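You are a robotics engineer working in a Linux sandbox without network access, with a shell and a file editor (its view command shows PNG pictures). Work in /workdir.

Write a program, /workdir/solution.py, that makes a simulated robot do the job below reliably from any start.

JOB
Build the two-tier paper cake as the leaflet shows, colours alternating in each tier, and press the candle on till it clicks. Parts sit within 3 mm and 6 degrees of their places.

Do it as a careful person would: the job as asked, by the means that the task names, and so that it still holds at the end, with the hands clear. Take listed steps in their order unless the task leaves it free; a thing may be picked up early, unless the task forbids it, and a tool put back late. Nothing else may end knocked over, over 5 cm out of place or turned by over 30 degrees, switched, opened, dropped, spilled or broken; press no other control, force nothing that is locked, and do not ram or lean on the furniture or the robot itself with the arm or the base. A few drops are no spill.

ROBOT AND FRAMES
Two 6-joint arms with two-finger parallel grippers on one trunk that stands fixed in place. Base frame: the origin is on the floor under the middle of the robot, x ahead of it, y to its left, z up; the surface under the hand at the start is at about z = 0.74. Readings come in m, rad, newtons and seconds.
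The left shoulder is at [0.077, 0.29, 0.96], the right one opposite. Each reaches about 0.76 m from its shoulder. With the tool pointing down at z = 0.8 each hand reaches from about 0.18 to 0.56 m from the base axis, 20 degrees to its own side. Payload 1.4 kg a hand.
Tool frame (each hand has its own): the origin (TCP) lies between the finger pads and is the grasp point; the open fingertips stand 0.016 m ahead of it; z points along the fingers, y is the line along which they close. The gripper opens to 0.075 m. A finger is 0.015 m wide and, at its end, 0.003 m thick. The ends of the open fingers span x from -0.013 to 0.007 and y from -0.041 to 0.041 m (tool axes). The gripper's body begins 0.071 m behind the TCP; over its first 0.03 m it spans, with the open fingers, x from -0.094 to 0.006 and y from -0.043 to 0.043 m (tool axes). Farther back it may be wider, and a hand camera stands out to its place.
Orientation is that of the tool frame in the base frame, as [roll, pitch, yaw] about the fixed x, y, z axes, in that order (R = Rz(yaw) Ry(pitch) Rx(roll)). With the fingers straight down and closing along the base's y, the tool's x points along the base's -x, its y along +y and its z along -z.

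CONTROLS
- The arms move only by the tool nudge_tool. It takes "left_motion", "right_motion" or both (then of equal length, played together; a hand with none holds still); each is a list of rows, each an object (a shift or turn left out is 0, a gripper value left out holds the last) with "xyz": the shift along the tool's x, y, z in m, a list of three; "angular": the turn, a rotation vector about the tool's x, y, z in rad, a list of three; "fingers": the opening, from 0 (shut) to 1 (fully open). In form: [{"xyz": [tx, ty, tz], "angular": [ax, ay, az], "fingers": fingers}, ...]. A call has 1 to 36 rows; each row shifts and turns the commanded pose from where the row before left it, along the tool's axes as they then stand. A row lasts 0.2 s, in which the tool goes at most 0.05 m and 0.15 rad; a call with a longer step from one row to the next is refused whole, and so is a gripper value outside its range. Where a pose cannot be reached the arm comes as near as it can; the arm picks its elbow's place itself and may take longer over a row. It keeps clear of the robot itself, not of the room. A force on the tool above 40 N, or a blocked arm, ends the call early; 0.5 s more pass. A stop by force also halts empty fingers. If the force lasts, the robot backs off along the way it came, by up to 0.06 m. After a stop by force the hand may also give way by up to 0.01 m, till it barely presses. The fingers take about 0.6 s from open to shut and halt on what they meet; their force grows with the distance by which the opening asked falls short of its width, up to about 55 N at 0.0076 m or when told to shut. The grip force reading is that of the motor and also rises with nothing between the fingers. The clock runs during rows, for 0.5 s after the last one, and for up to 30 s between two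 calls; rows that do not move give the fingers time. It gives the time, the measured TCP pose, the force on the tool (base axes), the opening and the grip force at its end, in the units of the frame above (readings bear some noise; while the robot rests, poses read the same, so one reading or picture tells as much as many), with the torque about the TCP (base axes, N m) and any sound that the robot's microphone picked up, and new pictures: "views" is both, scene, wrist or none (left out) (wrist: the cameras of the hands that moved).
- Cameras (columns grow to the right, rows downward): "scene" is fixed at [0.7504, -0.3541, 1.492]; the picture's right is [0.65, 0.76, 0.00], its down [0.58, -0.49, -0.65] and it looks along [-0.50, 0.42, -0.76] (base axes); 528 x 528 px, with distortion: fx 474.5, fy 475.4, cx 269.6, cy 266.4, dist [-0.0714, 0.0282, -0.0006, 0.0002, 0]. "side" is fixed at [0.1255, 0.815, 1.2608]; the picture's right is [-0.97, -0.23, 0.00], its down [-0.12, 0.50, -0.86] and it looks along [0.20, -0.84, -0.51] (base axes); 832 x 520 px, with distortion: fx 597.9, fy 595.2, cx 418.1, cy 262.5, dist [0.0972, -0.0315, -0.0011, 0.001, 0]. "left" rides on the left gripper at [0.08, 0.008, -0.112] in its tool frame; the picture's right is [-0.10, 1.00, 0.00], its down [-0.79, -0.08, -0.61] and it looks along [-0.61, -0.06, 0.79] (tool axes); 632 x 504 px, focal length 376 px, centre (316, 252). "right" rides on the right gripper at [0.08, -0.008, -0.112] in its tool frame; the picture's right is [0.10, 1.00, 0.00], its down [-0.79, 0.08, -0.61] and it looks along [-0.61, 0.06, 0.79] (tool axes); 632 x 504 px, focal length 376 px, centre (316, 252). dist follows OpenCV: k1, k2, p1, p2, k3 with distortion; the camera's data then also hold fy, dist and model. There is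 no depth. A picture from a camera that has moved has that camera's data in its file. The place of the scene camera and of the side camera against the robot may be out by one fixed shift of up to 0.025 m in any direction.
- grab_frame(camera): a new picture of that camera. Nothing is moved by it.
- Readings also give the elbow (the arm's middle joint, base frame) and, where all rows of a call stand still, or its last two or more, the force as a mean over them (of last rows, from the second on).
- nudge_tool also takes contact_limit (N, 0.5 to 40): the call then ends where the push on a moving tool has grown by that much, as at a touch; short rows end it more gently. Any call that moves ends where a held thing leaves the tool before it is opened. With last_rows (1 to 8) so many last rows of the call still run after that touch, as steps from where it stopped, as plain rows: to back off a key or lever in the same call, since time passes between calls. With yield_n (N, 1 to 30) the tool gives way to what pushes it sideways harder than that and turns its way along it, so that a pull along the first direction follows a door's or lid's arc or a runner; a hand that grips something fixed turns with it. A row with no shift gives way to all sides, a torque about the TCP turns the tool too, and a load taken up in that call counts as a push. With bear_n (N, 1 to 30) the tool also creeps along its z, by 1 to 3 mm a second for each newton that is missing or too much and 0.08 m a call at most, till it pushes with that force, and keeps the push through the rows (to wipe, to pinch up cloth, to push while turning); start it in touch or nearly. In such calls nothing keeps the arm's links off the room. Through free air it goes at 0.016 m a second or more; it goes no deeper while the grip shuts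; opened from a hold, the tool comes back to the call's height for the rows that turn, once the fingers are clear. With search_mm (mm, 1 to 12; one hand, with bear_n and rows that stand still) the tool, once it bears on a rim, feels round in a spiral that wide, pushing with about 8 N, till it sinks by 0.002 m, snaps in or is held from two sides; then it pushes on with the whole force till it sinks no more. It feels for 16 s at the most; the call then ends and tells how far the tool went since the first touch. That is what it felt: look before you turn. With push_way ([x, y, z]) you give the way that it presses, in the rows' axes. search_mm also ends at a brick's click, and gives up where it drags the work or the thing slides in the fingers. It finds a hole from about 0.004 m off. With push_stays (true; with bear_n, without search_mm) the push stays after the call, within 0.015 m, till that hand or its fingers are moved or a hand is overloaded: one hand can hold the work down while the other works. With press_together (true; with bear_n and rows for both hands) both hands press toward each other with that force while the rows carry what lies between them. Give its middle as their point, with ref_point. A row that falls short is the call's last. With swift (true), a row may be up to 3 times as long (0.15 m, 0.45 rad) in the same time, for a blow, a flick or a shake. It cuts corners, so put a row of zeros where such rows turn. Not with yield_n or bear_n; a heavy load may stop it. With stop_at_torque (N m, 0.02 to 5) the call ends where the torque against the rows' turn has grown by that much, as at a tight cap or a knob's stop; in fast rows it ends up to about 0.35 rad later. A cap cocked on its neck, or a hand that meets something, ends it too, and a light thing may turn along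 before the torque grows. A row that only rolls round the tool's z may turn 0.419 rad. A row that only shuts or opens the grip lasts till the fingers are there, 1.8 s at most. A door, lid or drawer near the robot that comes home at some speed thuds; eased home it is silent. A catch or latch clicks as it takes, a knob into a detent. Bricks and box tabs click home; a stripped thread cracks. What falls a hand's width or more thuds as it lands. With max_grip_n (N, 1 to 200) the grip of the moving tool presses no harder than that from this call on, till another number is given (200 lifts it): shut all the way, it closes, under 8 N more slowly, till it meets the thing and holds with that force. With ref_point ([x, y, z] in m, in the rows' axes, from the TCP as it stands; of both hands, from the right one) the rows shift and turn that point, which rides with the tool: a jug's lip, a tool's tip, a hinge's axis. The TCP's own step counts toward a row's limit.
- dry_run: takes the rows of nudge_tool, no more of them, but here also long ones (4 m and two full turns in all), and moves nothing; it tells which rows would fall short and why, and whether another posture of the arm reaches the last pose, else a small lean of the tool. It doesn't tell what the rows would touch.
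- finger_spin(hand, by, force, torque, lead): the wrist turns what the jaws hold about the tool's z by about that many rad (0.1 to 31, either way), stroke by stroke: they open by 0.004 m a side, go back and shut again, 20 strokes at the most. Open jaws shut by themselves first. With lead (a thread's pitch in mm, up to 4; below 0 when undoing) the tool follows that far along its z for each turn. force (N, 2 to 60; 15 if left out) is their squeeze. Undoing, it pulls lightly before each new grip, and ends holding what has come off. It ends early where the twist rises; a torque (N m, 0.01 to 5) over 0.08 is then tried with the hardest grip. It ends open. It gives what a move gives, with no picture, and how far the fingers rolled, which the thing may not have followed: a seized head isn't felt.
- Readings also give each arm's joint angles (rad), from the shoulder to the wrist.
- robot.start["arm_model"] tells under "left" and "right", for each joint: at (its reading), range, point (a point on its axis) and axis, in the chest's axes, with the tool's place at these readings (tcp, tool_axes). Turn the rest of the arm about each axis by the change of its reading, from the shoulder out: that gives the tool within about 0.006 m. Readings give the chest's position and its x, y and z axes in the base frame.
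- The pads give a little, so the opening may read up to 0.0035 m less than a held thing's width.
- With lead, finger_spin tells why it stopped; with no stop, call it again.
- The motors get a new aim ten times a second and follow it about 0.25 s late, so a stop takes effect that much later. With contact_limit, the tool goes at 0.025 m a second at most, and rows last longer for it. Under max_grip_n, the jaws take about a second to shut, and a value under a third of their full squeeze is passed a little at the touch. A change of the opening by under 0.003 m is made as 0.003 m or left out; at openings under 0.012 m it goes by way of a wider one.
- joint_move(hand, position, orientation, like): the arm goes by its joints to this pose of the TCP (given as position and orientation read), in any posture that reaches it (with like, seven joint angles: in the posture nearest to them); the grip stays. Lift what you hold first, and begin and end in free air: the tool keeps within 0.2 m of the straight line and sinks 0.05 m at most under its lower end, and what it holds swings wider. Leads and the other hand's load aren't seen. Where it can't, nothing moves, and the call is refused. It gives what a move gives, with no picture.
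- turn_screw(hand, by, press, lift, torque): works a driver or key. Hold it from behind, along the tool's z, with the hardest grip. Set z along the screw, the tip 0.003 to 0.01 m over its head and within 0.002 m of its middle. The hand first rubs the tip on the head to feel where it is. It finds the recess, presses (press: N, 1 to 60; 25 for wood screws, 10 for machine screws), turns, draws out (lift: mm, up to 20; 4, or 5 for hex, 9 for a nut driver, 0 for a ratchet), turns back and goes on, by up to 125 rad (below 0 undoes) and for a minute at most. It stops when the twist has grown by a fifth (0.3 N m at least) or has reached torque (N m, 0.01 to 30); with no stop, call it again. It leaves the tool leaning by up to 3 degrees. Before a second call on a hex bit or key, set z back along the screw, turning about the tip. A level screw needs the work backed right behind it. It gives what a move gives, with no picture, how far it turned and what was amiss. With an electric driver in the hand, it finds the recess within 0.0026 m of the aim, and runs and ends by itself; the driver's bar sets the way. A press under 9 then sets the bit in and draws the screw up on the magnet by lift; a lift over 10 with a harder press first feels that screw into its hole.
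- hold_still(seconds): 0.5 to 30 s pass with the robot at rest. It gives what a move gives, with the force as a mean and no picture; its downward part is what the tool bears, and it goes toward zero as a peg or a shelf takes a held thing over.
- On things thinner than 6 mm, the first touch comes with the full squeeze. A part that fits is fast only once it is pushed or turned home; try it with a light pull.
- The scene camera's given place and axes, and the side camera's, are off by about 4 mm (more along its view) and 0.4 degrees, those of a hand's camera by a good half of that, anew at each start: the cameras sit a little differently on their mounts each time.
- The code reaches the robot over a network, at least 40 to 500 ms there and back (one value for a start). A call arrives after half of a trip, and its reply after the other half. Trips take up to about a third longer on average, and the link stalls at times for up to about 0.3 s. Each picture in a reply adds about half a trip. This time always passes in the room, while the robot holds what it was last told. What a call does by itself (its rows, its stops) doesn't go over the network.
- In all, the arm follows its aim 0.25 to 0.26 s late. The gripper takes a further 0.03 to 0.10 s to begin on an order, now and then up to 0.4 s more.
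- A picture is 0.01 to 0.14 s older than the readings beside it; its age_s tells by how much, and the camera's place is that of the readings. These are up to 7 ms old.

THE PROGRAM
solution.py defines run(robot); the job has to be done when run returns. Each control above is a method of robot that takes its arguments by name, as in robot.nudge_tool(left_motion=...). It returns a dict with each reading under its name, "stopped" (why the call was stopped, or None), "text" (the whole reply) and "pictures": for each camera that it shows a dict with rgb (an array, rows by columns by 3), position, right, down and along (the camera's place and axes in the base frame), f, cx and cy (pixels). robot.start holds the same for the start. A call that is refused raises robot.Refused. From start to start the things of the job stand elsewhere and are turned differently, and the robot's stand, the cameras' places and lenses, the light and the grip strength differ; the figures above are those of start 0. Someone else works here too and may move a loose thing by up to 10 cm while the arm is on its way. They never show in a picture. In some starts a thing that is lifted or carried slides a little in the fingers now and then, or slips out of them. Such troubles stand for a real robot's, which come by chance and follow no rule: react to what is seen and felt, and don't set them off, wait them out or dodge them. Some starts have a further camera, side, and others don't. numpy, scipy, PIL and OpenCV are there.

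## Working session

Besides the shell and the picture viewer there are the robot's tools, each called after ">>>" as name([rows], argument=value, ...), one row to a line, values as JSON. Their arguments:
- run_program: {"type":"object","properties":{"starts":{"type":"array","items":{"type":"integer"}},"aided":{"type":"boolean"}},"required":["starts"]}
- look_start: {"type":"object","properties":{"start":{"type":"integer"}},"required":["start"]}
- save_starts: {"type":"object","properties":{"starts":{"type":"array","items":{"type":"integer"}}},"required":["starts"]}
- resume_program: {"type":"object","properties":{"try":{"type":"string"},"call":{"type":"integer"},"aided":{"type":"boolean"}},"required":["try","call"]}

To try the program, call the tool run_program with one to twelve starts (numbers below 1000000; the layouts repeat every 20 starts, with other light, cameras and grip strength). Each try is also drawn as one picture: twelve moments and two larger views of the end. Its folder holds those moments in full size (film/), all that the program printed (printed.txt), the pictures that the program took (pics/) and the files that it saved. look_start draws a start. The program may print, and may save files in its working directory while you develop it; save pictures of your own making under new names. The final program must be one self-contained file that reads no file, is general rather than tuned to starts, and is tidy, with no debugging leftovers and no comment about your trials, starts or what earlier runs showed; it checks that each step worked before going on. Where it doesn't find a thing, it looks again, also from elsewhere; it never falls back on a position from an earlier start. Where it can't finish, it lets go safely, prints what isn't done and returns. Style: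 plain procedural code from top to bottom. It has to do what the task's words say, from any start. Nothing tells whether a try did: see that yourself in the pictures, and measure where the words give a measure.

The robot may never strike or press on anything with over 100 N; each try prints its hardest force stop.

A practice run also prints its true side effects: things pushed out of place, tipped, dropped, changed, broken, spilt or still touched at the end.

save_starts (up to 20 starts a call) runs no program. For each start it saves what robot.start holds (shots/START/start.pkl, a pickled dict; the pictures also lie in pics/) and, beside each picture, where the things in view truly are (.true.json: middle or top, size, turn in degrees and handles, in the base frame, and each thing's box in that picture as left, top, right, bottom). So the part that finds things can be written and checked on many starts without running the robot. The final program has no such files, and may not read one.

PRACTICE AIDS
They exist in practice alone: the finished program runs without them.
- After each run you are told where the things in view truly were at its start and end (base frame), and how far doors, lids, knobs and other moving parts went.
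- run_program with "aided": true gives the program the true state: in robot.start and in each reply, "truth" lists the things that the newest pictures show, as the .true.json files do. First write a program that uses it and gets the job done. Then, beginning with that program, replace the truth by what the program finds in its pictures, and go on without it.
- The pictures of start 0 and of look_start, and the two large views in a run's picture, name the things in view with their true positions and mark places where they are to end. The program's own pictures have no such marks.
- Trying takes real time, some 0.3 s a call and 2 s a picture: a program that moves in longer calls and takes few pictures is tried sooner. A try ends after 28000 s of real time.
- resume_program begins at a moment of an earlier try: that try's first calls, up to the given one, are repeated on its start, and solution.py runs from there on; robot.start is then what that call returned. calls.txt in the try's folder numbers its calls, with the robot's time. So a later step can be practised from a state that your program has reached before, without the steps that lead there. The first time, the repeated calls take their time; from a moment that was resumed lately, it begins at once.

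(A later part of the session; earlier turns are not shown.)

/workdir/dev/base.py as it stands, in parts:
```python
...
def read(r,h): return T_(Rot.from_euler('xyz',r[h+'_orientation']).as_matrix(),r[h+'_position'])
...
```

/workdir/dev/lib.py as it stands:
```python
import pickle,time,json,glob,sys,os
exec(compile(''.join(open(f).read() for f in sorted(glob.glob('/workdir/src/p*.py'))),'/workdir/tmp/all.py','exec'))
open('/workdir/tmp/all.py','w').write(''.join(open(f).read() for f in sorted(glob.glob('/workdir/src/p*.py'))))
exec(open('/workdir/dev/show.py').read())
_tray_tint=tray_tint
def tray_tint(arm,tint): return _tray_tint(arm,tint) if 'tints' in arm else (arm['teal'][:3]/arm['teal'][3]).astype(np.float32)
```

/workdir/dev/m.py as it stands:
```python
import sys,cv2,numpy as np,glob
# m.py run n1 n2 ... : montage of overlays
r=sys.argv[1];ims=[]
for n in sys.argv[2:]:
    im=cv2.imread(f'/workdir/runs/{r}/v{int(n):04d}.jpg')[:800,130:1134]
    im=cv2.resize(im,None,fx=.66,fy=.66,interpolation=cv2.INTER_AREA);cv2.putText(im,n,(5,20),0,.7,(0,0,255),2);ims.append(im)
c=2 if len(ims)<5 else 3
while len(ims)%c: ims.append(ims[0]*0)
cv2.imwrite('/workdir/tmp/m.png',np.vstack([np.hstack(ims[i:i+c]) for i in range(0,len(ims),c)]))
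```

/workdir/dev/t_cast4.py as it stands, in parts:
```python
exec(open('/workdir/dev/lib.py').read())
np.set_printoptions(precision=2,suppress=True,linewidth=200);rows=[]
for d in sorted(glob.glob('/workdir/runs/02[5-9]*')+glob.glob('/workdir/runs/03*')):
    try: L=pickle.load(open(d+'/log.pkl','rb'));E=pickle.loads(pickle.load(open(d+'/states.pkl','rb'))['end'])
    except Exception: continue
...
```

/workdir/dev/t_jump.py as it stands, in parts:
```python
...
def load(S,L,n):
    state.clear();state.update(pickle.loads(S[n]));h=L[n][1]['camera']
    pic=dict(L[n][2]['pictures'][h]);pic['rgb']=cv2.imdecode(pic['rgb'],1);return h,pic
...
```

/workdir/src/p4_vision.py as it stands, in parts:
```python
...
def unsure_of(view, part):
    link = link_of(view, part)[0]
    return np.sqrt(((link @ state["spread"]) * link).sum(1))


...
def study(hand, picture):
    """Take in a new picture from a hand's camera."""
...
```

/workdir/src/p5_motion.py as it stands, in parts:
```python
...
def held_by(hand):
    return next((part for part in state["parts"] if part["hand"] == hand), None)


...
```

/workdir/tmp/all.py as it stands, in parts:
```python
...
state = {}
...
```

View /workdir/runs/035_start294/film.png

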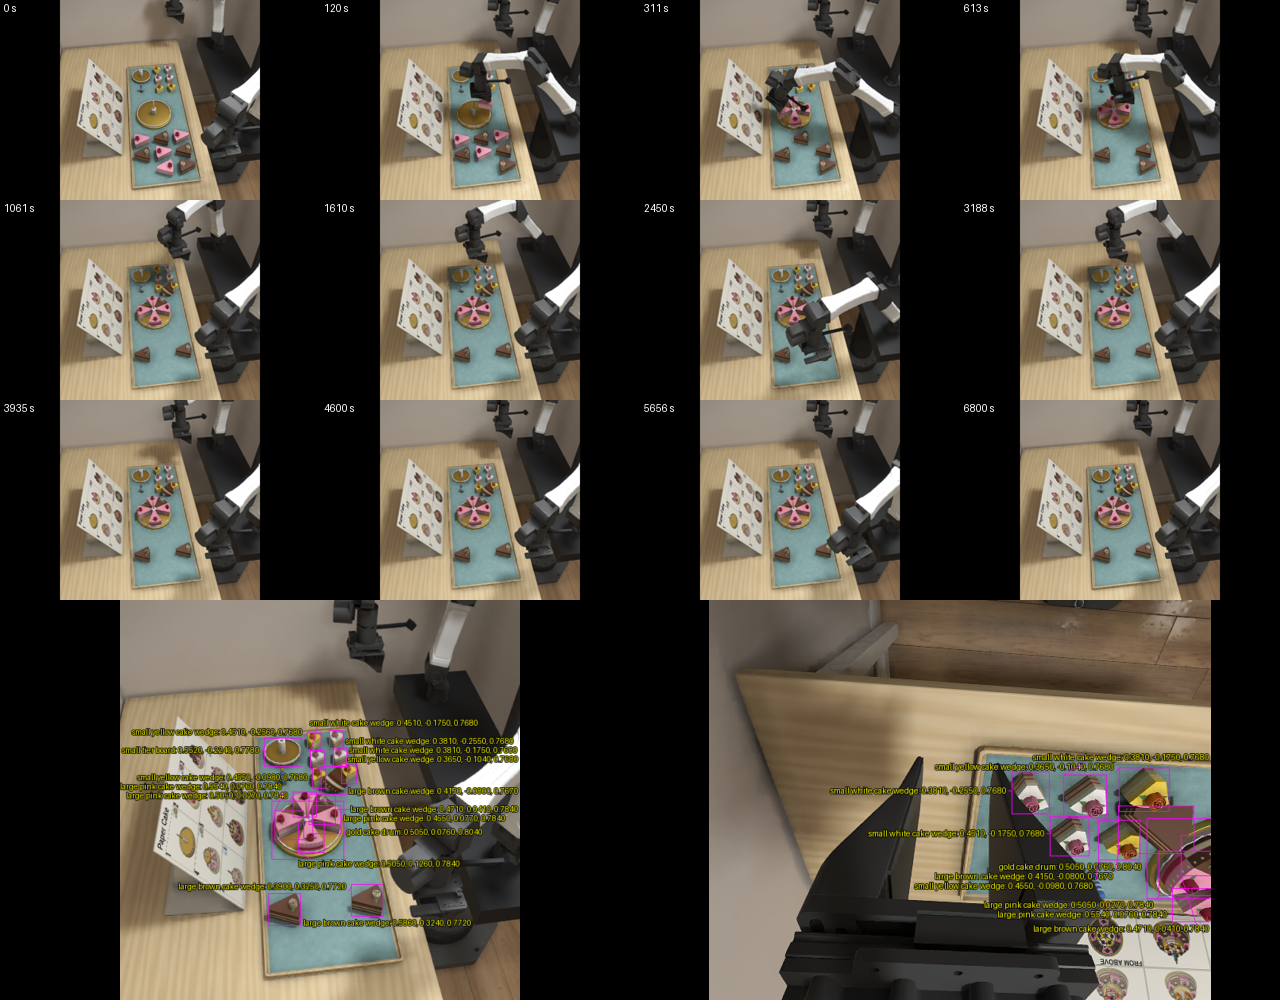

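```bash
cd /workdir; awk '$1>=186 && $1<=240' runs/035_start294/trace.txt | grep "look\|!!" | cut -c1-150 | head -24; python3 - <<'E'
import pickle,numpy as np
L=pickle.load(open('/workdir/runs/035_start294/log.pkl','rb'))
for n in range(190,440):
    T=[t for t in L[n][2].get('truth',[]) if 'brown' in t['name'] and t['centre'][1]<0]
    if T and L[n][0]=='grab_frame': print(n,L[n][1]['camera'],end='; ');last=T[0]
print(last)
pickle.dump(L[:440],open('/workdir/runs/035_start294/log.pkl','wb'))
E
```

```text
 186  329.9 look left 0:0.80 1:0.79 3:0.82 5:0.77 
 189  334.4 look left 0:0.80 1:0.80 3:0.83 8:0.80 held [-60.3   0.   68.1] [-179.3    0.2   14.2]
 191  337.4 !! nudge_tool stopped in row 25 (left hand): the held thing left the tool; the commanded pose is now the measured one ['stopped in row 25 
 195  349.4 look left 0:0.79 1:0.82 2:0.81 3:0.81 4:0.82 8:0.79 
 197  356.9 look left 0:0.76 1:0.81 2:0.72 3:0.80 4:0.82 9:0.86 10:0.75 11:0.78 12:0.83 13:0.63 14:0.78 15:0.81 16:0.77 
 199  362.5 look left 0:0.76 1:0.66 2:0.70 3:0.79 4:0.83 10:0.76 11:0.78 13:0.64 14:0.81 15:0.85 16:0.75 
 201  368.5 look left 0:0.79 3:0.82 4:0.78 6:0.82 7:0.78 8:0.83 12:0.67 
 203  373.6 look left 0:0.83 1:0.84 2:0.84 3:0.86 4:0.83 6:0.73 7:0.80 8:0.81 
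 208  383.2 look right 0:0.76 2:0.82 8:0.57 10:0.60 11:0.75 12:0.78 13:0.49 14:0.80 15:0.61 16:0.75 
 210  389.4 look right 0:0.80 1:0.81 2:0.82 3:0.81 4:0.82 9:0.83 10:0.67 11:0.73 12:0.75 14:0.84 15:0.79 16:0.75 
 213  395.5 look right 7:0.77 9:0.84 10:0.80 11:0.64 13:0.47 14:0.69 
 218  405.4 look left 6:0.84 16:0.72 
 223  415.8 look right 0:0.78 1:0.81 2:0.82 9:0.83 16:0.72 
 228  428.2 look left 0:0.82 1:0.79 3:0.83 8:0.84 
 231  435.2 look left 0:0.85 6:0.81 7:0.80 
 233  440.6 look left 6:0.81 7:0.82 8:0.77 
 238  448.9 look right 0:0.84 1:0.81 2:0.85 9:0.85 10:0.66 11:0.72 13:0.63 
195 left; 197 left; 199 left; 201 left; 203 left; 208 right; 210 right; 213 right; 218 left; 223 right; 228 left; 231 left; 233 left; 238 right; 241 right; 246 left; 248 left; 251 left; 254 left; 256 left; 258 left; 260 left; 265 right; 267 right; 270 right; 275 left; 280 right; 285 left; 288 left; 290 left; 295 right; 298 right; 303 left; 305 left; 308 left; 311 left; 313 left; 315 left; 317 left; 322 right; 324 right; 327 right; 332 left; 337 right; 342 left; 345 left; 348 left; 353 right; 356 right; 361 left; 363 left; 366 left; 369 left; 371 left; 373 left; 375 left; 379 left; 381 left; 384 left; 386 left; 389 left; 391 left; 393 left; 395 left; 397 left; 402 right; 404 right; 407 right; 412 left; 417 right; 422 left; 425 left; 427 left; 432 right; 437 left; {'name': 'large brown cake wedge', 'centre': [0.415, -0.08, 0.767], 'size': [0.073, 0.065, 0.054], 'yaw': 80.0, 'tilt': 139, 'foot_top_z': [0.718, 0.816]}
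```

```bash
cd /workdir; python3 dev/m.py 035_start294 197 199 208 210 213 238
```

```text
(no output)
```

View /workdir/tmp/m.png

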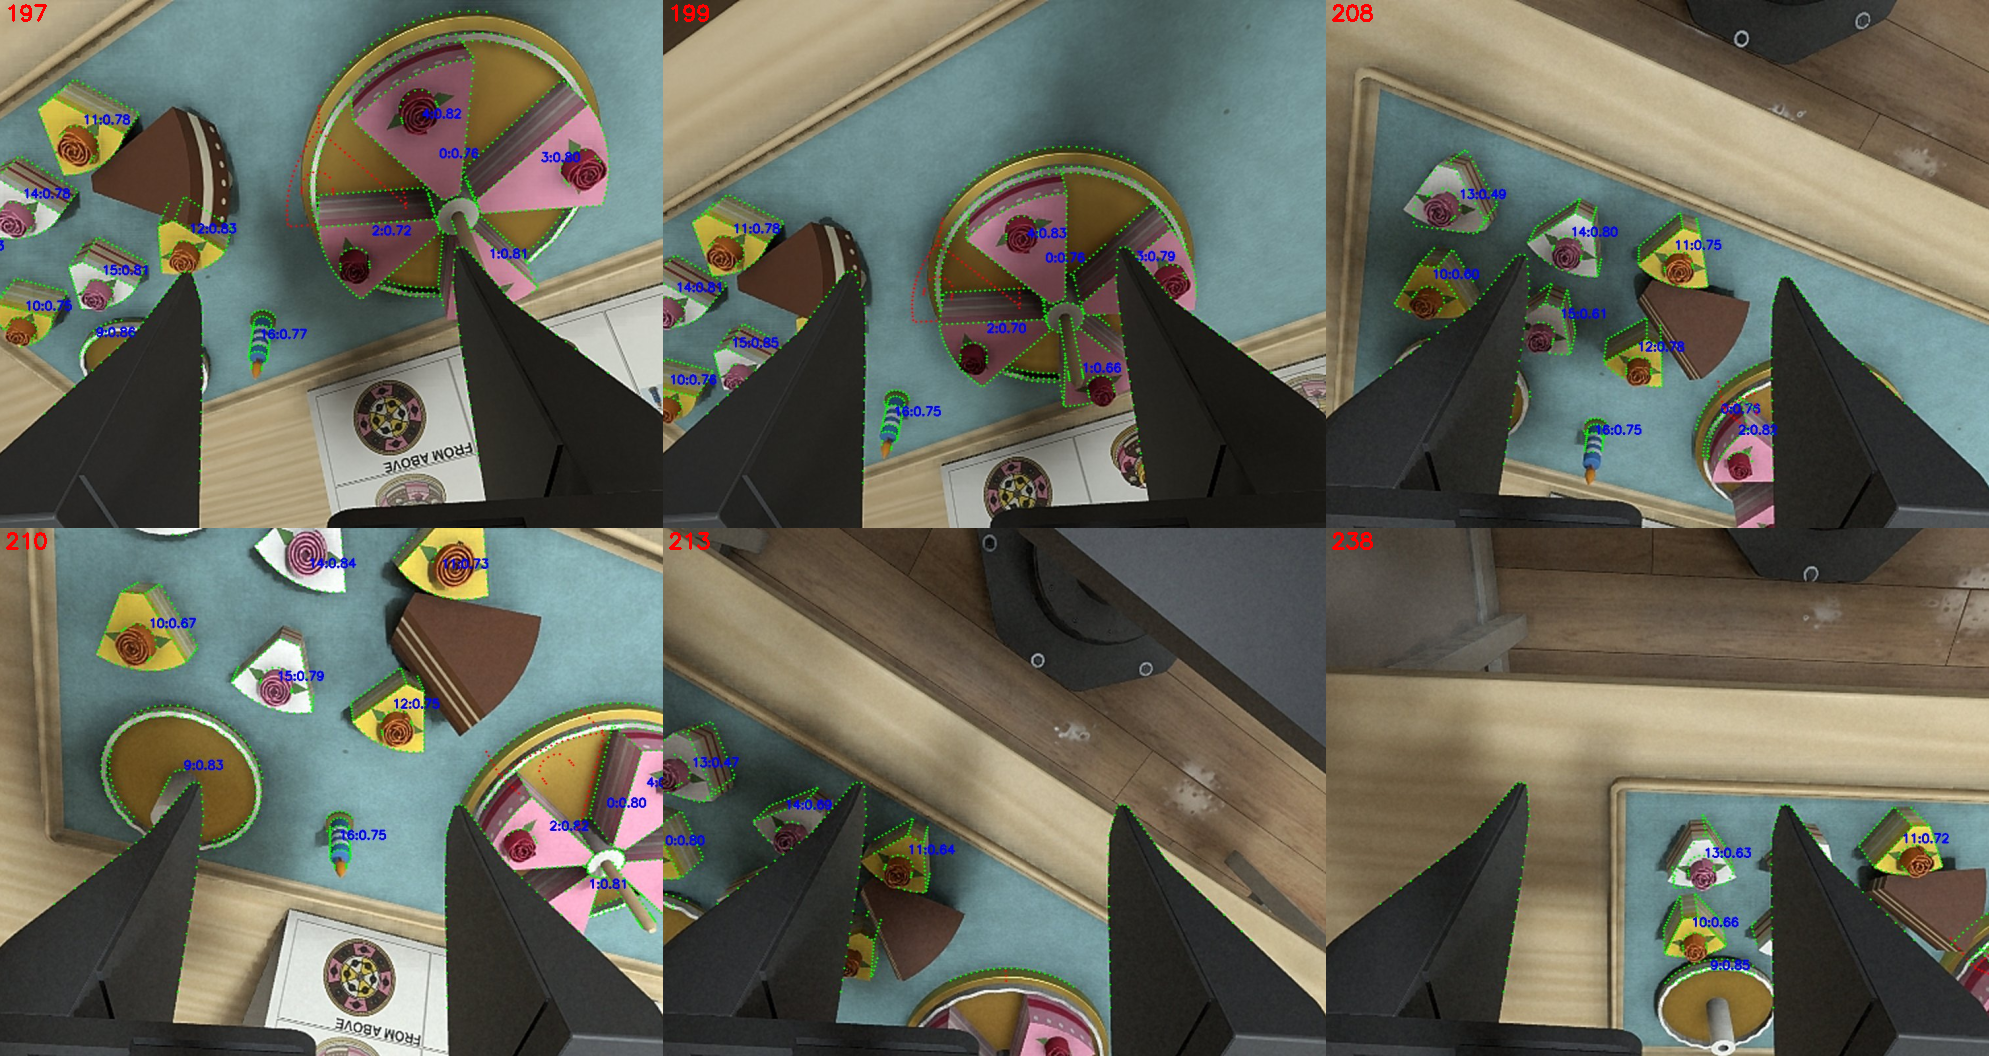

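```bash
cd /workdir; grep "PLAN\|!!\|UNSEAT\|TRIM\|SEATED\|PICK False" runs/035_start246/trace.txt | awk '$1>100 && $1<470' | cut -c1-140; grep "SEATED" runs/035_start291/trace.txt | tail -11| cut -c1-100
```

```text
 103  186.3 SEATED 2:0.4/0.0 3:0.4/0.2 misfits []
 103  186.3 PLAN left pink#4 seat 0 lean 0 spin 75 cost 0.06 cpu 0.9
 130  233.1 SEATED 2:0.3/0.4 3:0.6/0.1 4:0.5/0.1 misfits []
 130  233.1 PLAN left pink#1 seat 180 lean 9 spin 105 cost 0.26 cpu 0.5
 132  237.3 PICK False gap 35.0 0.1
 135  242.0 SEATED 2:0.3/0.4 3:0.7/0.1 4:0.5/0.1 misfits []
 137  249.0 PLAN left pink#1 seat 180 lean 9 spin 240 cost 0.56 cpu 0.5
 168  306.7 SEATED 1:0.3/0.2 2:0.4/0.5 3:0.5/0.2 4:0.5/0.2 misfits []
 170  311.4 SEATED 1:0.2/0.2 2:0.5/0.5 3:0.5/0.2 4:0.7/0.2 misfits []
 170  311.4 PLAN left brown#7 seat 225 lean 9 spin 0 cost 0.27 cpu 2.0
 193  355.2 SEATED 1:0.3/0.1 2:0.5/0.2 3:0.5/0.1 4:0.7/0.3 7:0.8/0.5 misfits []
 193  355.2 PLAN left brown#8 seat 135 lean -9 spin 180 cost 0.33 cpu 1.5
 225  409.9 SEATED 1:0.3/0.2 2:0.7/0.1 3:0.3/0.4 4:0.7/0.3 7:0.7/0.2 8:1.1/0.5 misfits []
 225  409.9 PLAN left brown#6 seat 45 lean -9 spin 285 cost 0.43 cpu 1.0
 257  466.8 SEATED 1:0.4/0.1 2:0.7/0.6 3:1.4/0.2 4:0.8/0.2 6:1.0/0.1 7:0.8/0.4 8:1.4/0.0 misfits []
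 257  466.8 PLAN left brown#5 seat 315 lean -9 spin 75 cost 0.58 cpu 0.5
 278  515.8 SEATED 1:2.0/1.9 2:2.3/2.4 3:0.4/1.9 4:2.2/2.0 6:15.4/5.8 7:2.2/2.2 8:2.1/1.9 misfits [6]
 286  541.0 SEATED 1:0.4/0.1 2:1.1/0.3 3:1.8/0.2 4:0.8/0.3 7:0.7/0.2 8:1.2/0.1 misfits []
 286  541.0 UNSEATED
 288  545.7 PLAN left brown#6 seat None lean 0 spin 285 cost 2.45 cpu 7.0
 298  567.6 !! nudge_tool stopped in row 1 (left hand): the held thing left the tool; the commanded pose is now the measured one ['stopped i
 309  587.9 SEATED 1:0.4/0.1 2:0.8/0.7 3:1.7/0.3 4:0.9/0.1 7:0.8/0.3 8:1.2/0.2 misfits []
 309  587.9 PLAN left brown#6 seat 45 lean -9 spin 285 cost 0.41 cpu 1.1
 337  631.1 SEATED 1:0.7/0.2 2:1.1/0.9 3:1.9/0.9 4:1.1/0.3 6:1.6/0.3 7:1.2/0.8 8:1.0/0.6 misfits []
 337  631.1 PLAN left brown#5 seat 315 lean -9 spin 75 cost 0.60 cpu 0.6
 358  680.8 SEATED 1:2.4/2.2 2:2.9/2.9 3:1.0/1.1 4:2.6/2.3 6:16.9/5.6 7:2.9/2.8 8:1.7/1.3 misfits [2, 6, 7]
 366  706.0 SEATED 1:0.5/0.1 2:1.2/0.6 3:2.3/1.3 4:0.8/0.0 7:0.9/0.4 8:1.3/0.7 misfits []
 366  706.0 UNSEATED
 368  710.8 PLAN left brown#6 seat None lean 0 spin 330 cost 2.45 cpu 7.6
 386  751.5 SEATED 1:0.5/0.1 2:1.0/0.8 3:2.1/1.2 4:0.9/0.1 7:0.8/0.5 8:1.2/1.0 misfits []
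 386  751.5 PLAN left brown#6 seat 45 lean 9 spin 0 cost 0.37 cpu 1.2
 414  797.8 SEATED 1:0.5/0.1 2:1.0/0.8 3:1.9/1.2 4:1.5/0.5 6:1.1/1.1 7:0.8/0.5 8:0.9/1.2 misfits []
 414  797.8 PLAN left brown#5 seat 315 lean 0 spin 270 cost 0.64 cpu 0.6
 450  867.7 SEATED 1:0.2/0.1 2:2.0/1.0 3:1.9/1.3 4:0.6/0.2 5:0.5/0.6 6:1.3/1.3 7:0.8/0.2 8:1.1/0.7 misfits []
 454  882.9 SEATED 1:0.6/0.1 2:2.3/1.1 3:2.5/1.3 4:0.3/0.2 5:1.0/0.9 6:1.8/2.2 7:1.4/0.4 8:1.1/0.6 misfits []
 454  882.9 TRIM 3 left [1.02 2.25 0.17] 0.02
 466  910.3 SEATED 1:0.6/0.8 2:1.5/0.4 3:0.7/0.7 4:0.4/0.3 5:0.6/0.3 6:0.4/1.0 7:0.7/0.1 8:1.8/1.0 misfits []
 355  694.4 SEATED 1:0.8/0.1 2:0.8/0.2 3:0.7/0.3 4:0.6/0.2 5:0.4/0.6 6:0.8/0.3 7:1.1/0.1 8:0.6/0.3 9
 388  758.4 SEATED 1:0.7/0.1 2:0.7/0.2 3:0.6/0.3 4:0.6/0.3 5:0.5/0.6 6:0.8/0.3 7:1.0/0.1 8:0.7/0.2 9
 421  826.5 SEATED 1:0.7/0.1 2:0.7/0.2 3:0.6/0.2 4:0.6/0.2 5:0.5/0.6 6:0.8/0.2 7:1.0/0.1 8:0.7/0.2 9
 454  907.3 SEATED 1:1.0/0.2 2:0.6/0.2 3:0.6/0.4 4:0.8/0.5 5:3.3/15.2 6:0.9/0.4 7:0.7/0.1 8:0.7/0.5 
 456  913.0 SEATED 1:0.8/0.2 2:0.7/0.3 3:0.6/0.2 4:0.6/0.2 5:8.0/12.7 6:0.8/0.2 7:1.0/0.2 8:0.8/0.2 
 483  978.8 SEATED 1:0.8/0.2 2:0.7/0.2 3:0.7/0.2 4:0.7/0.2 5:7.4/14.0 6:0.8/0.2 7:1.0/0.1 8:0.8/0.2 
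 523 1067.0 SEATED 1:0.8/0.2 2:0.7/0.3 3:0.7/0.3 4:0.6/0.2 5:7.4/14.0 6:0.8/0.2 7:1.0/0.2 8:0.8/0.2 
 551 1129.2 SEATED 1:0.8/0.2 2:0.7/0.2 3:0.6/0.3 4:0.5/0.2 5:7.5/13.8 6:0.8/0.2 7:1.0/0.2 8:0.8/0.2 
 557 1147.7 SEATED 1:0.8/0.2 2:0.7/0.3 3:0.6/0.3 4:0.5/0.2 5:7.6/13.9 6:0.8/0.2 7:1.0/0.2 8:0.8/0.3 
 587 1219.3 SEATED 1:0.8/0.2 2:0.7/0.3 3:0.6/0.3 4:0.5/0.2 5:7.6/13.9 6:0.8/0.2 7:1.0/0.2 8:0.8/0.3 
 592 1234.4 SEATED 1:0.8/0.2 2:0.7/0.3 3:0.6/0.3 4:0.5/0.2 5:7.7/14.0 6:0.8/0.2 7:1.0/0.2 8:0.8/0.3 
```

```bash
cd /workdir; awk '$1>=257 && $1<=312' runs/035_start246/trace.txt | cut -c1-150 | grep -v travel | head -48; awk '$1>=425 && $1<=456' runs/035_start291/trace.txt | grep look | cut -c1-150
```

```text
 257  466.8 look left 0:0.81 1:0.86 2:0.79 3:0.81 4:0.80 6:0.77 7:0.70 8:0.81 9:0.81 12:0.68 16:0.75 
 257  466.8 SEATED 1:0.4/0.1 2:0.7/0.6 3:1.4/0.2 4:0.8/0.2 6:1.0/0.1 7:0.8/0.4 8:1.4/0.0 misfits []
 257  466.8 PLAN left brown#5 seat 315 lean -9 spin 75 cost 0.58 cpu 0.5
 259  473.0 look left 0:0.66 3:0.85 5:0.67 8:0.72 
 260  475.9 glide z821 [ 0.9  0.8  0.5 -0.1 -0.1  0.2] F [-0.2, 0.1, -0.1] gap 34.8
 261  475.9 look left 0:0.69 3:0.84 5:0.64 
 261  475.9 settle True 0 [ 0.7  1.   0.4 -0.   0.   0.1]
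 262  478.0 glide z803 [-0.3  0.4  0.1 -0.   0.1 -0. ] F [1.3, 0.0, -0.1] gap 34.8
 263  478.0 look left 0:0.68 5:0.61 
 263  478.0 settle True 0 [-0.6  0.6 -0.2 -0.   0.1  0. ]
 265  481.2 look left 0:0.65 held [25.5 66.7 55.2] [ 105.  -136.9   -8.2]
 266  483.6 glide z823 [-1.   0.  -2.   0.1  0.4  0. ] F [1.4, -0.3, -0.6] gap 18.6
 266  483.6 PICK True gap 18.6 14.0
 269  495.0 look left 0:0.09? 2:0.09 3:0.04? 4:0.42? 6:0.73 8:0.09 held [25.8 67.5 54.8] [ 104.6 -137.    -7.7]
 272  506.2 look left 0:0.63 3:0.85? 4:0.72 6:0.54 8:0.68 held [25.8 67.5 54.9] [ 104.6 -137.    -7.7]
 273  509.3 glide z813 [-1.1 -0.1 -2.  -0.1  0.3  0. ] F [-1.0, 0.1, -0.9] gap 18.6
 274  509.3 look left 0:0.68 held [25.8 67.5 54.9] [ 104.6 -137.    -7.7]
 275  511.7 glide z802 [ 0.1 -0.3  1.  -0.   0.1  0.1] F [1.0, -1.2, 1.1] gap 18.6
 277  515.8 glide z849 [-0.2 -0.2  0.6 -0.1 -0.4 -0. ] F [-1.3, 0.1, -0.8] gap 31.5
 278  515.8 look left 0:0.67 3:0.85 5:0.68 8:0.75 
 278  515.8 SEATED 1:2.0/1.9 2:2.3/2.4 3:0.4/1.9 4:2.2/2.0 6:15.4/5.8 7:2.2/2.2 8:2.1/1.9 misfits [6]
 278  515.8 INSPECT
 280  523.8 look left 0:0.71 1:0.86 2:0.78 3:0.77 4:0.76 5:0.78 6:0.17? 7:0.77 8:0.72 9:0.82 11:0.70 12:0.76 16:0.69 
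 282  528.6 look left 0:0.77 1:0.78 2:0.80 3:0.78 4:0.80 5:0.85 6:0.16? 7:0.70 8:0.65 9:0.77 11:0.73 13:0.75 14:0.80 16:0.74 
 284  534.3 look left 0:0.72 1:0.81 2:0.69 3:0.85 4:0.82 5:0.75 6:0.42? 7:0.66 8:0.73 12:0.69 16:0.78 
 286  541.0 look left 0:0.70 1:0.80 2:0.79 3:0.80 4:0.79 6:0.14? 7:0.76 8:0.69 12:0.73 15:0.79 16:0.71 
 286  541.0 SEATED 1:0.4/0.1 2:1.1/0.3 3:1.8/0.2 4:0.8/0.3 7:0.7/0.2 8:1.2/0.1 misfits []
 286  541.0 UNSEATED
 288  545.7 look left 0:0.67 1:0.79 2:0.78 3:0.81 4:0.79 5:0.79 6:0.70 7:0.78 8:0.67 9:0.81 11:0.75 12:0.76 15:0.81 
 288  545.7 PLAN left brown#6 seat None lean 0 spin 285 cost 2.45 cpu 7.0
 290  558.4 look left 0:0.80 1:0.75 2:0.77 3:0.82 4:0.82 5:0.81 6:0.72 7:0.73 8:0.66 9:0.81 12:0.74 15:0.74 
 291  561.1 glide z831 [ 2.2 -0.5  5.2 -0.2 -0.6  0.1] F [-0.3, 0.6, 0.3] gap 33.1
 292  561.1 look left 0:0.80 1:0.81 2:0.78 3:0.76 4:0.82 6:0.74 7:0.70 8:0.79 9:0.81 12:0.71 16:0.64 
 294  564.1 settle True 2 [-0.1 -0.1 -0.   0.1 -0.   0.1]
 295  565.9 glide z813 [ 1.4  0.1  3.1 -0.1 -0.3  0.1] F [-0.1, 1.0, -0.2] gap 33.1
 296  565.9 look left 0:0.81 1:0.85 2:0.76 3:0.77 4:0.81 6:0.76 7:0.65 8:0.78 9:0.81 
 297  567.6 settle True 1 [-0.4 -0.  -0.3 -0.2 -0.1  0.1]
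 298  567.6 !! nudge_tool stopped in row 1 (left hand): the held thing left the tool; the commanded pose is now the measured one ['stopped in row 1 (l
 300  569.8 look left 0:0.79 1:0.86 2:0.76 3:0.74 4:0.82 7:0.64 8:0.75 9:0.81 held [ 18.2 -66.4  57.8] [-109.5 -142.8    0.3]
 301  572.1 glide z834 [-1.3  0.6 -1.7  0.   0.2 -0. ] F [-3.0, 0.6, -1.0] gap 18.8
 301  572.1 PICK True gap 18.8 8.9
 303  578.4 look left 0:0.82 3:0.78 5:0.81 held [ 15.9 -68.8  56.5] [-113.1 -138.8   -0.5]
 304  581.4 glide z813 [-0.  -0.3  0.3 -0.  -0.3  0.1] F [-1.2, 0.4, -0.2] gap 18.8
 305  581.4 look left 0:0.81 5:0.80 held [ 15.9 -68.8  56.5] [-113.1 -138.8   -0.5]
 306  583.7 glide z802 [ 0.2 -0.3  1.5 -0.  -0.2  0.2] F [-1.1, 0.3, 0.6] gap 18.8
 308  587.9 glide z848 [ 0.1 -0.6  0.7 -0.   0.  -0.2] F [1.7, -0.3, -0.1] gap 31.7
 309  587.9 look left 0:0.81 3:0.79 5:0.78 6:0.82 
 309  587.9 SEATED 1:0.4/0.1 2:0.8/0.7 3:1.7/0.3 4:0.9/0.1 7:0.8/0.3 8:1.2/0.2 misfits []
 427  846.3 look left 0:0.73 1:0.68 3:0.72 6:0.56 7:0.71 9:0.75 10:0.76 12:0.51 13:0.82 14:0.79 16:0.69 
 429  850.3 look left 0:0.75 1:0.65 3:0.73 7:0.68 9:0.62 10:0.75 13:0.80 14:0.79 16:0.67 
 431  853.9 look left 0:0.76 1:0.65 3:0.62 7:0.82 9:0.60 10:0.72 13:0.79 14:0.77 16:0.66 
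 436  863.8 look left 0:0.71 1:0.68 3:0.72 7:0.82 9:0.60 13:0.78 14:0.73 16:0.63 held [35.2  9.2 50.9] [  23.4 -178.1   -0.6]
 440  875.7 look left 3:0.68 4:0.72 5:0.69 6:0.74 8:0.63 9:0.82 11:0.75 12:0.83 held [35.6  9.3 51.5] [  23.  -178.4   -0.1]
 442  882.5 look left 3:0.66 4:0.71 5:0.69 6:0.71 8:0.61 9:0.81 11:0.71 12:0.83 held [35.6  9.3 51.5] [  23.  -178.4   -0.1]
 446  891.5 look left 3:0.68 4:0.72 5:0.55 6:0.71 9:0.81 11:0.67 12:0.83 held [35.6  9.3 51.5] [  23.  -178.4   -0.1]
 450  899.3 look left 3:0.65 4:0.70 5:0.58 6:0.70 8:0.60 9:0.80 11:0.71 12:0.80 held [35.6  9.3 51.5] [  23.  -178.4   -0.1]
 454  907.3 look left 3:0.72 4:0.76 5:0.58 6:0.72 8:0.66 9:0.80 10:0.75 11:0.72 12:0.82 
 456  913.0 look left 0:0.67 1:0.69 2:0.66 3:0.73 4:0.76 5:0.71 6:0.70 7:0.69 8:0.71 9:0.77 10:0.78 11:0.78 12:0.79 16:0.75 
```

```bash
cd /workdir; python3 dev/m.py 035_start246 269 272; cat > tmp/q.py <<'E'
exec(open('/workdir/dev/lib.py').read())
np.set_printoptions(precision=1,suppress=True,linewidth=200)
d='/workdir/runs/035_start246';S=pickle.load(open(d+'/states.pkl','rb'));L=pickle.load(open(d+'/log.pkl','rb'))
n=269
state.clear();state.update(pickle.loads(S[n]));h=L[n][1]['camera'];p=held_by(h)
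pic=dict(L[n][2]['pictures'][h]);pic['rgb']=cv2.imdecode(pic['rgb'],1)
def idx(part): return [q is part for q in state['parts']].index(True)
_a=align
def align(v,p):
    c=v['camera'].copy();u=unsure_of(v,p);_a(v,p);j=norm((v['camera']-c)[:3,3])
    if j>0: print('align',idx(p),u[:2],'jump',j)
_f=fit_outlines
def fit_outlines(v,ps):
    c=v['camera'].copy();_f(v,ps);print('fit jump %.1f'%norm((v['camera']-c)[:3,3]),[(idx(p),round(p['match'],2),p['shown']) for p in ps if p.get('match') and 'columns' in p])
study(h,pic)
E
OMP_NUM_THREADS=1 python3 tmp/q.py | sed 's/np.float64//g'
```

```text
fit jump 0.8 [(0, (0.09), np.int64(83)), (2, (0.09), np.int64(33)), (3, (0.04), np.int64(34)), (4, (0.38), np.int64(35)), (6, (0.28), np.int64(62)), (8, (0.09), np.int64(16)), (16, (0.09), np.int64(73))]
fit jump 0.8 [(4, (0.39), np.int64(35)), (6, (0.26), np.int64(65))]
fit jump 1.0 [(4, (0.42), np.int64(36))]
fit jump 0.0 []
fit jump 0.5 [(0, (0.1), np.int64(84)), (2, (0.09), np.int64(33)), (3, (0.04), np.int64(37)), (4, (0.39), np.int64(35)), (6, (0.26), np.int64(63)), (8, (0.14), np.int64(17))]
align 6 [10.1 14.1] jump 0.05604406344728418
fit jump 2.0 [(0, (0.25), np.int64(80)), (2, (0.73), np.int64(23)), (3, (0.57), np.int64(30)), (4, (0.69), np.int64(37)), (6, (0.53), np.int64(68))]
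fit jump 0.1 [(3, (0.05), np.int64(47))]
fit jump 0.1 [(3, (0.1), np.int64(50))]
fit jump 0.1 [(3, (0.19), np.int64(24))]
fit jump 0.4 [(4, (0.41), np.int64(37))]
fit jump 0.4 [(4, (0.42), np.int64(37))]
fit jump 0.2 [(4, (0.42), np.int64(36))]
fit jump 0.2 [(6, (0.26), np.int64(70))]
align 6 [10.1 10.1] jump 0.05759045544873527
fit jump 1.3 [(6, (0.5), np.int64(70))]
align 6 [3.3 3.3] jump 0.3109942624150809
fit jump 0.1 [(6, (0.73), np.int64(46))]
fit jump 0.2 [(16, (0.14), np.int64(73))]
fit jump 0.1 [(16, (0.15), np.int64(73))]
fit jump 0.1 [(16, (0.14), np.int64(73))]
fit jump 0.8 [(16, (0.49), np.int64(73))]
```

View /workdir/tmp/m.png

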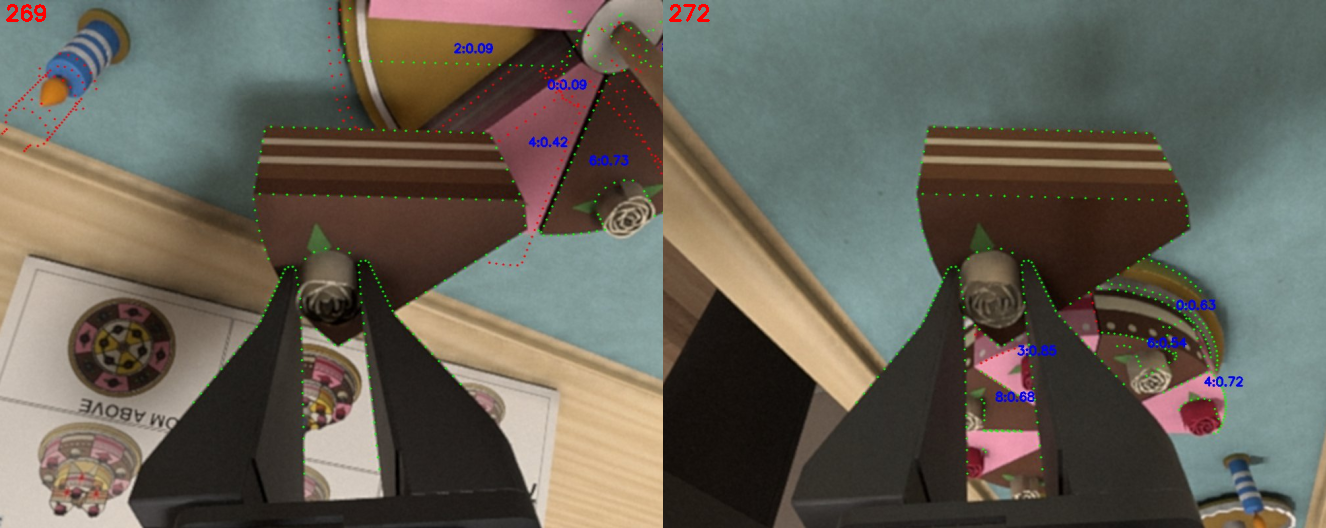

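```bash
cd /workdir; awk '($1>=266 && $1<=272) || ($1>=346 && $1<=352) || ($1>=422 && $1<=432)' runs/035_start246/trace.txt | cut -c1-170; sed -n 76,124p src/p3*.py; python3 - <<'E'
import pickle,numpy as np
L=pickle.load(open('/workdir/runs/035_start246/log.pkl','rb'))
for n in (266,267,268,269): print(n,L[n][0],len(L[n][1].get('left_motion',[])),{k:v for k,v in L[n][2].items() if k.startswith('left') and 'pos' not in k},L[n][2]['pictures'].get('left',{}).get('age_s'))
E
```

```text
 266  483.6 glide z823 [-1.   0.  -2.   0.1  0.4  0. ] F [1.4, -0.3, -0.6] gap 18.6
 266  483.6 PICK True gap 18.6 14.0
 268  495.0 travel left [497.  45. 876.] [ 3.6 -1.3  2.9 -0.3 -0.7 -0.1] q [0.51 1.01 0.7  1.24 1.68 1.08]
 269  495.0 look left 0:0.09? 2:0.09 3:0.04? 4:0.42? 6:0.73 8:0.09 held [25.8 67.5 54.8] [ 104.6 -137.    -7.7]
 271  506.2 travel left [434. 281. 863.] [-2.2 -1.1 -1.4  0.   0.3  0.2] q [ 0.09  0.46  1.7   0.93  1.41 -1.7 ]
 272  506.2 look left 0:0.63 3:0.85? 4:0.72 6:0.54 8:0.68 held [25.8 67.5 54.9] [ 104.6 -137.    -7.7]
 346  647.8 glide z824 [-0.5 -0.1 -0.7  0.1  0.5  0. ] F [2.3, 0.1, 0.0] gap 18.6
 346  647.8 PICK True gap 18.6 12.4
 348  659.2 travel left [497.  45. 876.] [-2.   1.1 -6.5  0.4  1.1 -0.4] q [0.51 1.03 0.7  1.26 1.68 1.08]
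 349  659.2 look left 0:0.12? 1:0.02 2:0.08 3:0.05? 4:0.08? 6:0.71 7:0.13 8:0.18 held [25.4 67.6 55.2] [ 105.1 -136.8   -7.7]
 351  671.5 travel left [434. 280. 863.] [-1.8 -0.7 -1.9  0.   0.1  0.2] q [ 0.09  0.46  1.7   0.93  1.41 -1.69]
 352  671.5 look left 0:0.62 3:0.86? 4:0.71 6:0.54 8:0.72 held [25.4 67.6 55.2] [ 105.  -136.8   -7.7]
 422  810.0 look left  held [  0.8 -69.   57.8] [-127.  -127.4   -0.1]
 423  812.8 glide z822 [-1.   0.4 -0.7 -0.   0.4  0.1] F [-1.3, -0.2, -0.2] gap 19.0
 423  812.8 PICK True gap 19.0 11.3
 425  827.8 travel left [498.  44. 875.] [ 7.6 -3.6  9.7 -1.1 -2.   0.2] q [ 0.62  0.91  0.88  1.21  1.55 -1.67]
 426  827.8 look left 0:0.75 1:0.80 2:0.78 3:0.81 4:0.80 6:0.73 7:0.66 8:0.70 9:0.82 11:0.71 16:0.72 held [  1.3 -69.7  57. ] [-126.5 -127.7   -0.7]
 427  830.8 glide z861 [-2.8  2.6 -3.9  0.4  0.8  0. ] F [1.1, -1.1, -0.9] gap 19.0
 428  830.8 look left 0:0.76 1:0.80 2:0.70 3:0.86 4:0.77 6:0.71 7:0.67 8:0.71 9:0.82 16:0.71 held [  1.3 -69.7  57. ] [-126.5 -127.7   -0.7]

def levers(arm, joints):
    """How fast each joint lifts the gripper's weight."""
    pose, twists = chain(arm, joints)
    return twists[2] - skew(carried(pose, (-40, 0, -100)))[2] @ twists[3:]


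def friction_at(arm, joints):
    """The shoulder's friction grows with its load."""
    return arm["friction"] * (1, 0.37 + abs(levers(arm, joints)[1]) / 475, 1, 1, 1, 1)


def corrections(arm):
    errors, shoulder = arm["errors"], frame(arm["points"][0])
    return shoulder @ frame(*errors[STAND].reshape(2, 3)) @ inv(shoulder), frame(*errors[PLAY].reshape(2, 3))


def true_tool(arm, joints):
    """The tool's true pose at these readings, and its twist for each error of the arm."""
    lever, (stand, play) = levers(arm, joints), corrections(arm)
    pose, twists = chain(arm, joints + arm["errors"][OFFSET] + arm["errors"][SAG] * lever)
    pose, twists = stand @ pose @ play, adjoint(stand) @ twists
    return pose, np.hstack([twists, twists * lever, adjoint(frame(arm["points"][0])), adjoint(pose), np.zeros((6, 6))])


def joints_for(arm, tool):
    """Invert true_tool; also give how far the pose lies beyond reach."""
    stand, play = corrections(arm)
    joints, short = model_joints(arm, inv(stand) @ tool @ inv(play), LEAST_BEND)
    joints = joints - arm["errors"][OFFSET]
    return joints - arm["errors"][SAG] * levers(arm, joints), short


def joint_room(arm, joints):
    return min((joints - arm["range"][:, 0]).min(), (arm["range"][:, 1] - joints).min())


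def joints_now(hand):
    return model_joints(state[hand], read_pose(state["reply"], hand))[0]


def tool_now(hand):
    return true_tool(state[hand], joints_now(hand))[0]


def gap_now(hand):
    return 1000 * state["reply"][hand + "_finger_gap"]


266 nudge_tool 7 {'left_orientation': [3.072, 0.159, 1.351], 'left_wrist_force': [1.4, -0.3, -0.6], 'left_moment': [0.02, 0.02, -0.01], 'left_finger_gap': 0.0186, 'left_grasp_force': 14.0, 'left_joint angles': [0.08, 0.527, 0.0, 1.778, 0.787, 1.403, -1.7], 'left_elbow': [0.212, 0.2879, 1.1879], "left joints allow a turn about the tool's z of": [0.349, -3.84]} None
267 nudge_tool 36 {'left_orientation': [-2.974, 0.262, -2.732], 'left_wrist_force': [-6.8, 4.6, -4.1], 'left_moment': [-0.21, -0.42, -0.02], 'left_finger_gap': 0.0186, 'left_grasp_force': 14.2, 'left_joint angles': [0.478, 0.955, 0.0, 0.581, 1.309, 1.663, 0.852], 'left_elbow': [0.2688, 0.192, 1.1129], "left joints allow a turn about the tool's z of": [0.175, -1.047]} None
268 nudge_tool 14 {'left_orientation': [-3.021, 0.19, -2.55], 'left_wrist_force': [4.2, -1.7, 1.4], 'left_moment': [0.01, 0.02, -0.03], 'left_finger_gap': 0.0186, 'left_grasp_force': 14.7, 'left_joint angles': [0.506, 1.004, 0.0, 0.707, 1.234, 1.682, 1.075], 'left_elbow': [0.2721, 0.182, 1.102], "left joints allow a turn about the tool's z of": [0.524, -0.873]} None
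269 grab_frame 0 {} 0.047
```

```bash
cd /workdir && ls && wc -l src/*.py && df -h . | tail -1 && ls runs | tail -15
```

```text
__pycache__
dev
good
pics
runs
shots
solution.py
src
start0
tmp
   79 src/p1_geometry.py
  180 src/p2_models.py
  124 src/p3_arms.py
  578 src/p4_vision.py
  216 src/p5_motion.py
  189 src/p6_plan.py
  592 src/p7_job.py
 1958 total
/dev/vda        252G   40G   43G  49% /
034_start273
034_start277
034_start280
035_start246
035_start270
035_start281
035_start282
035_start285
035_start287
035_start288
035_start291
035_start293
035_start294
035_start299
035_start300
```

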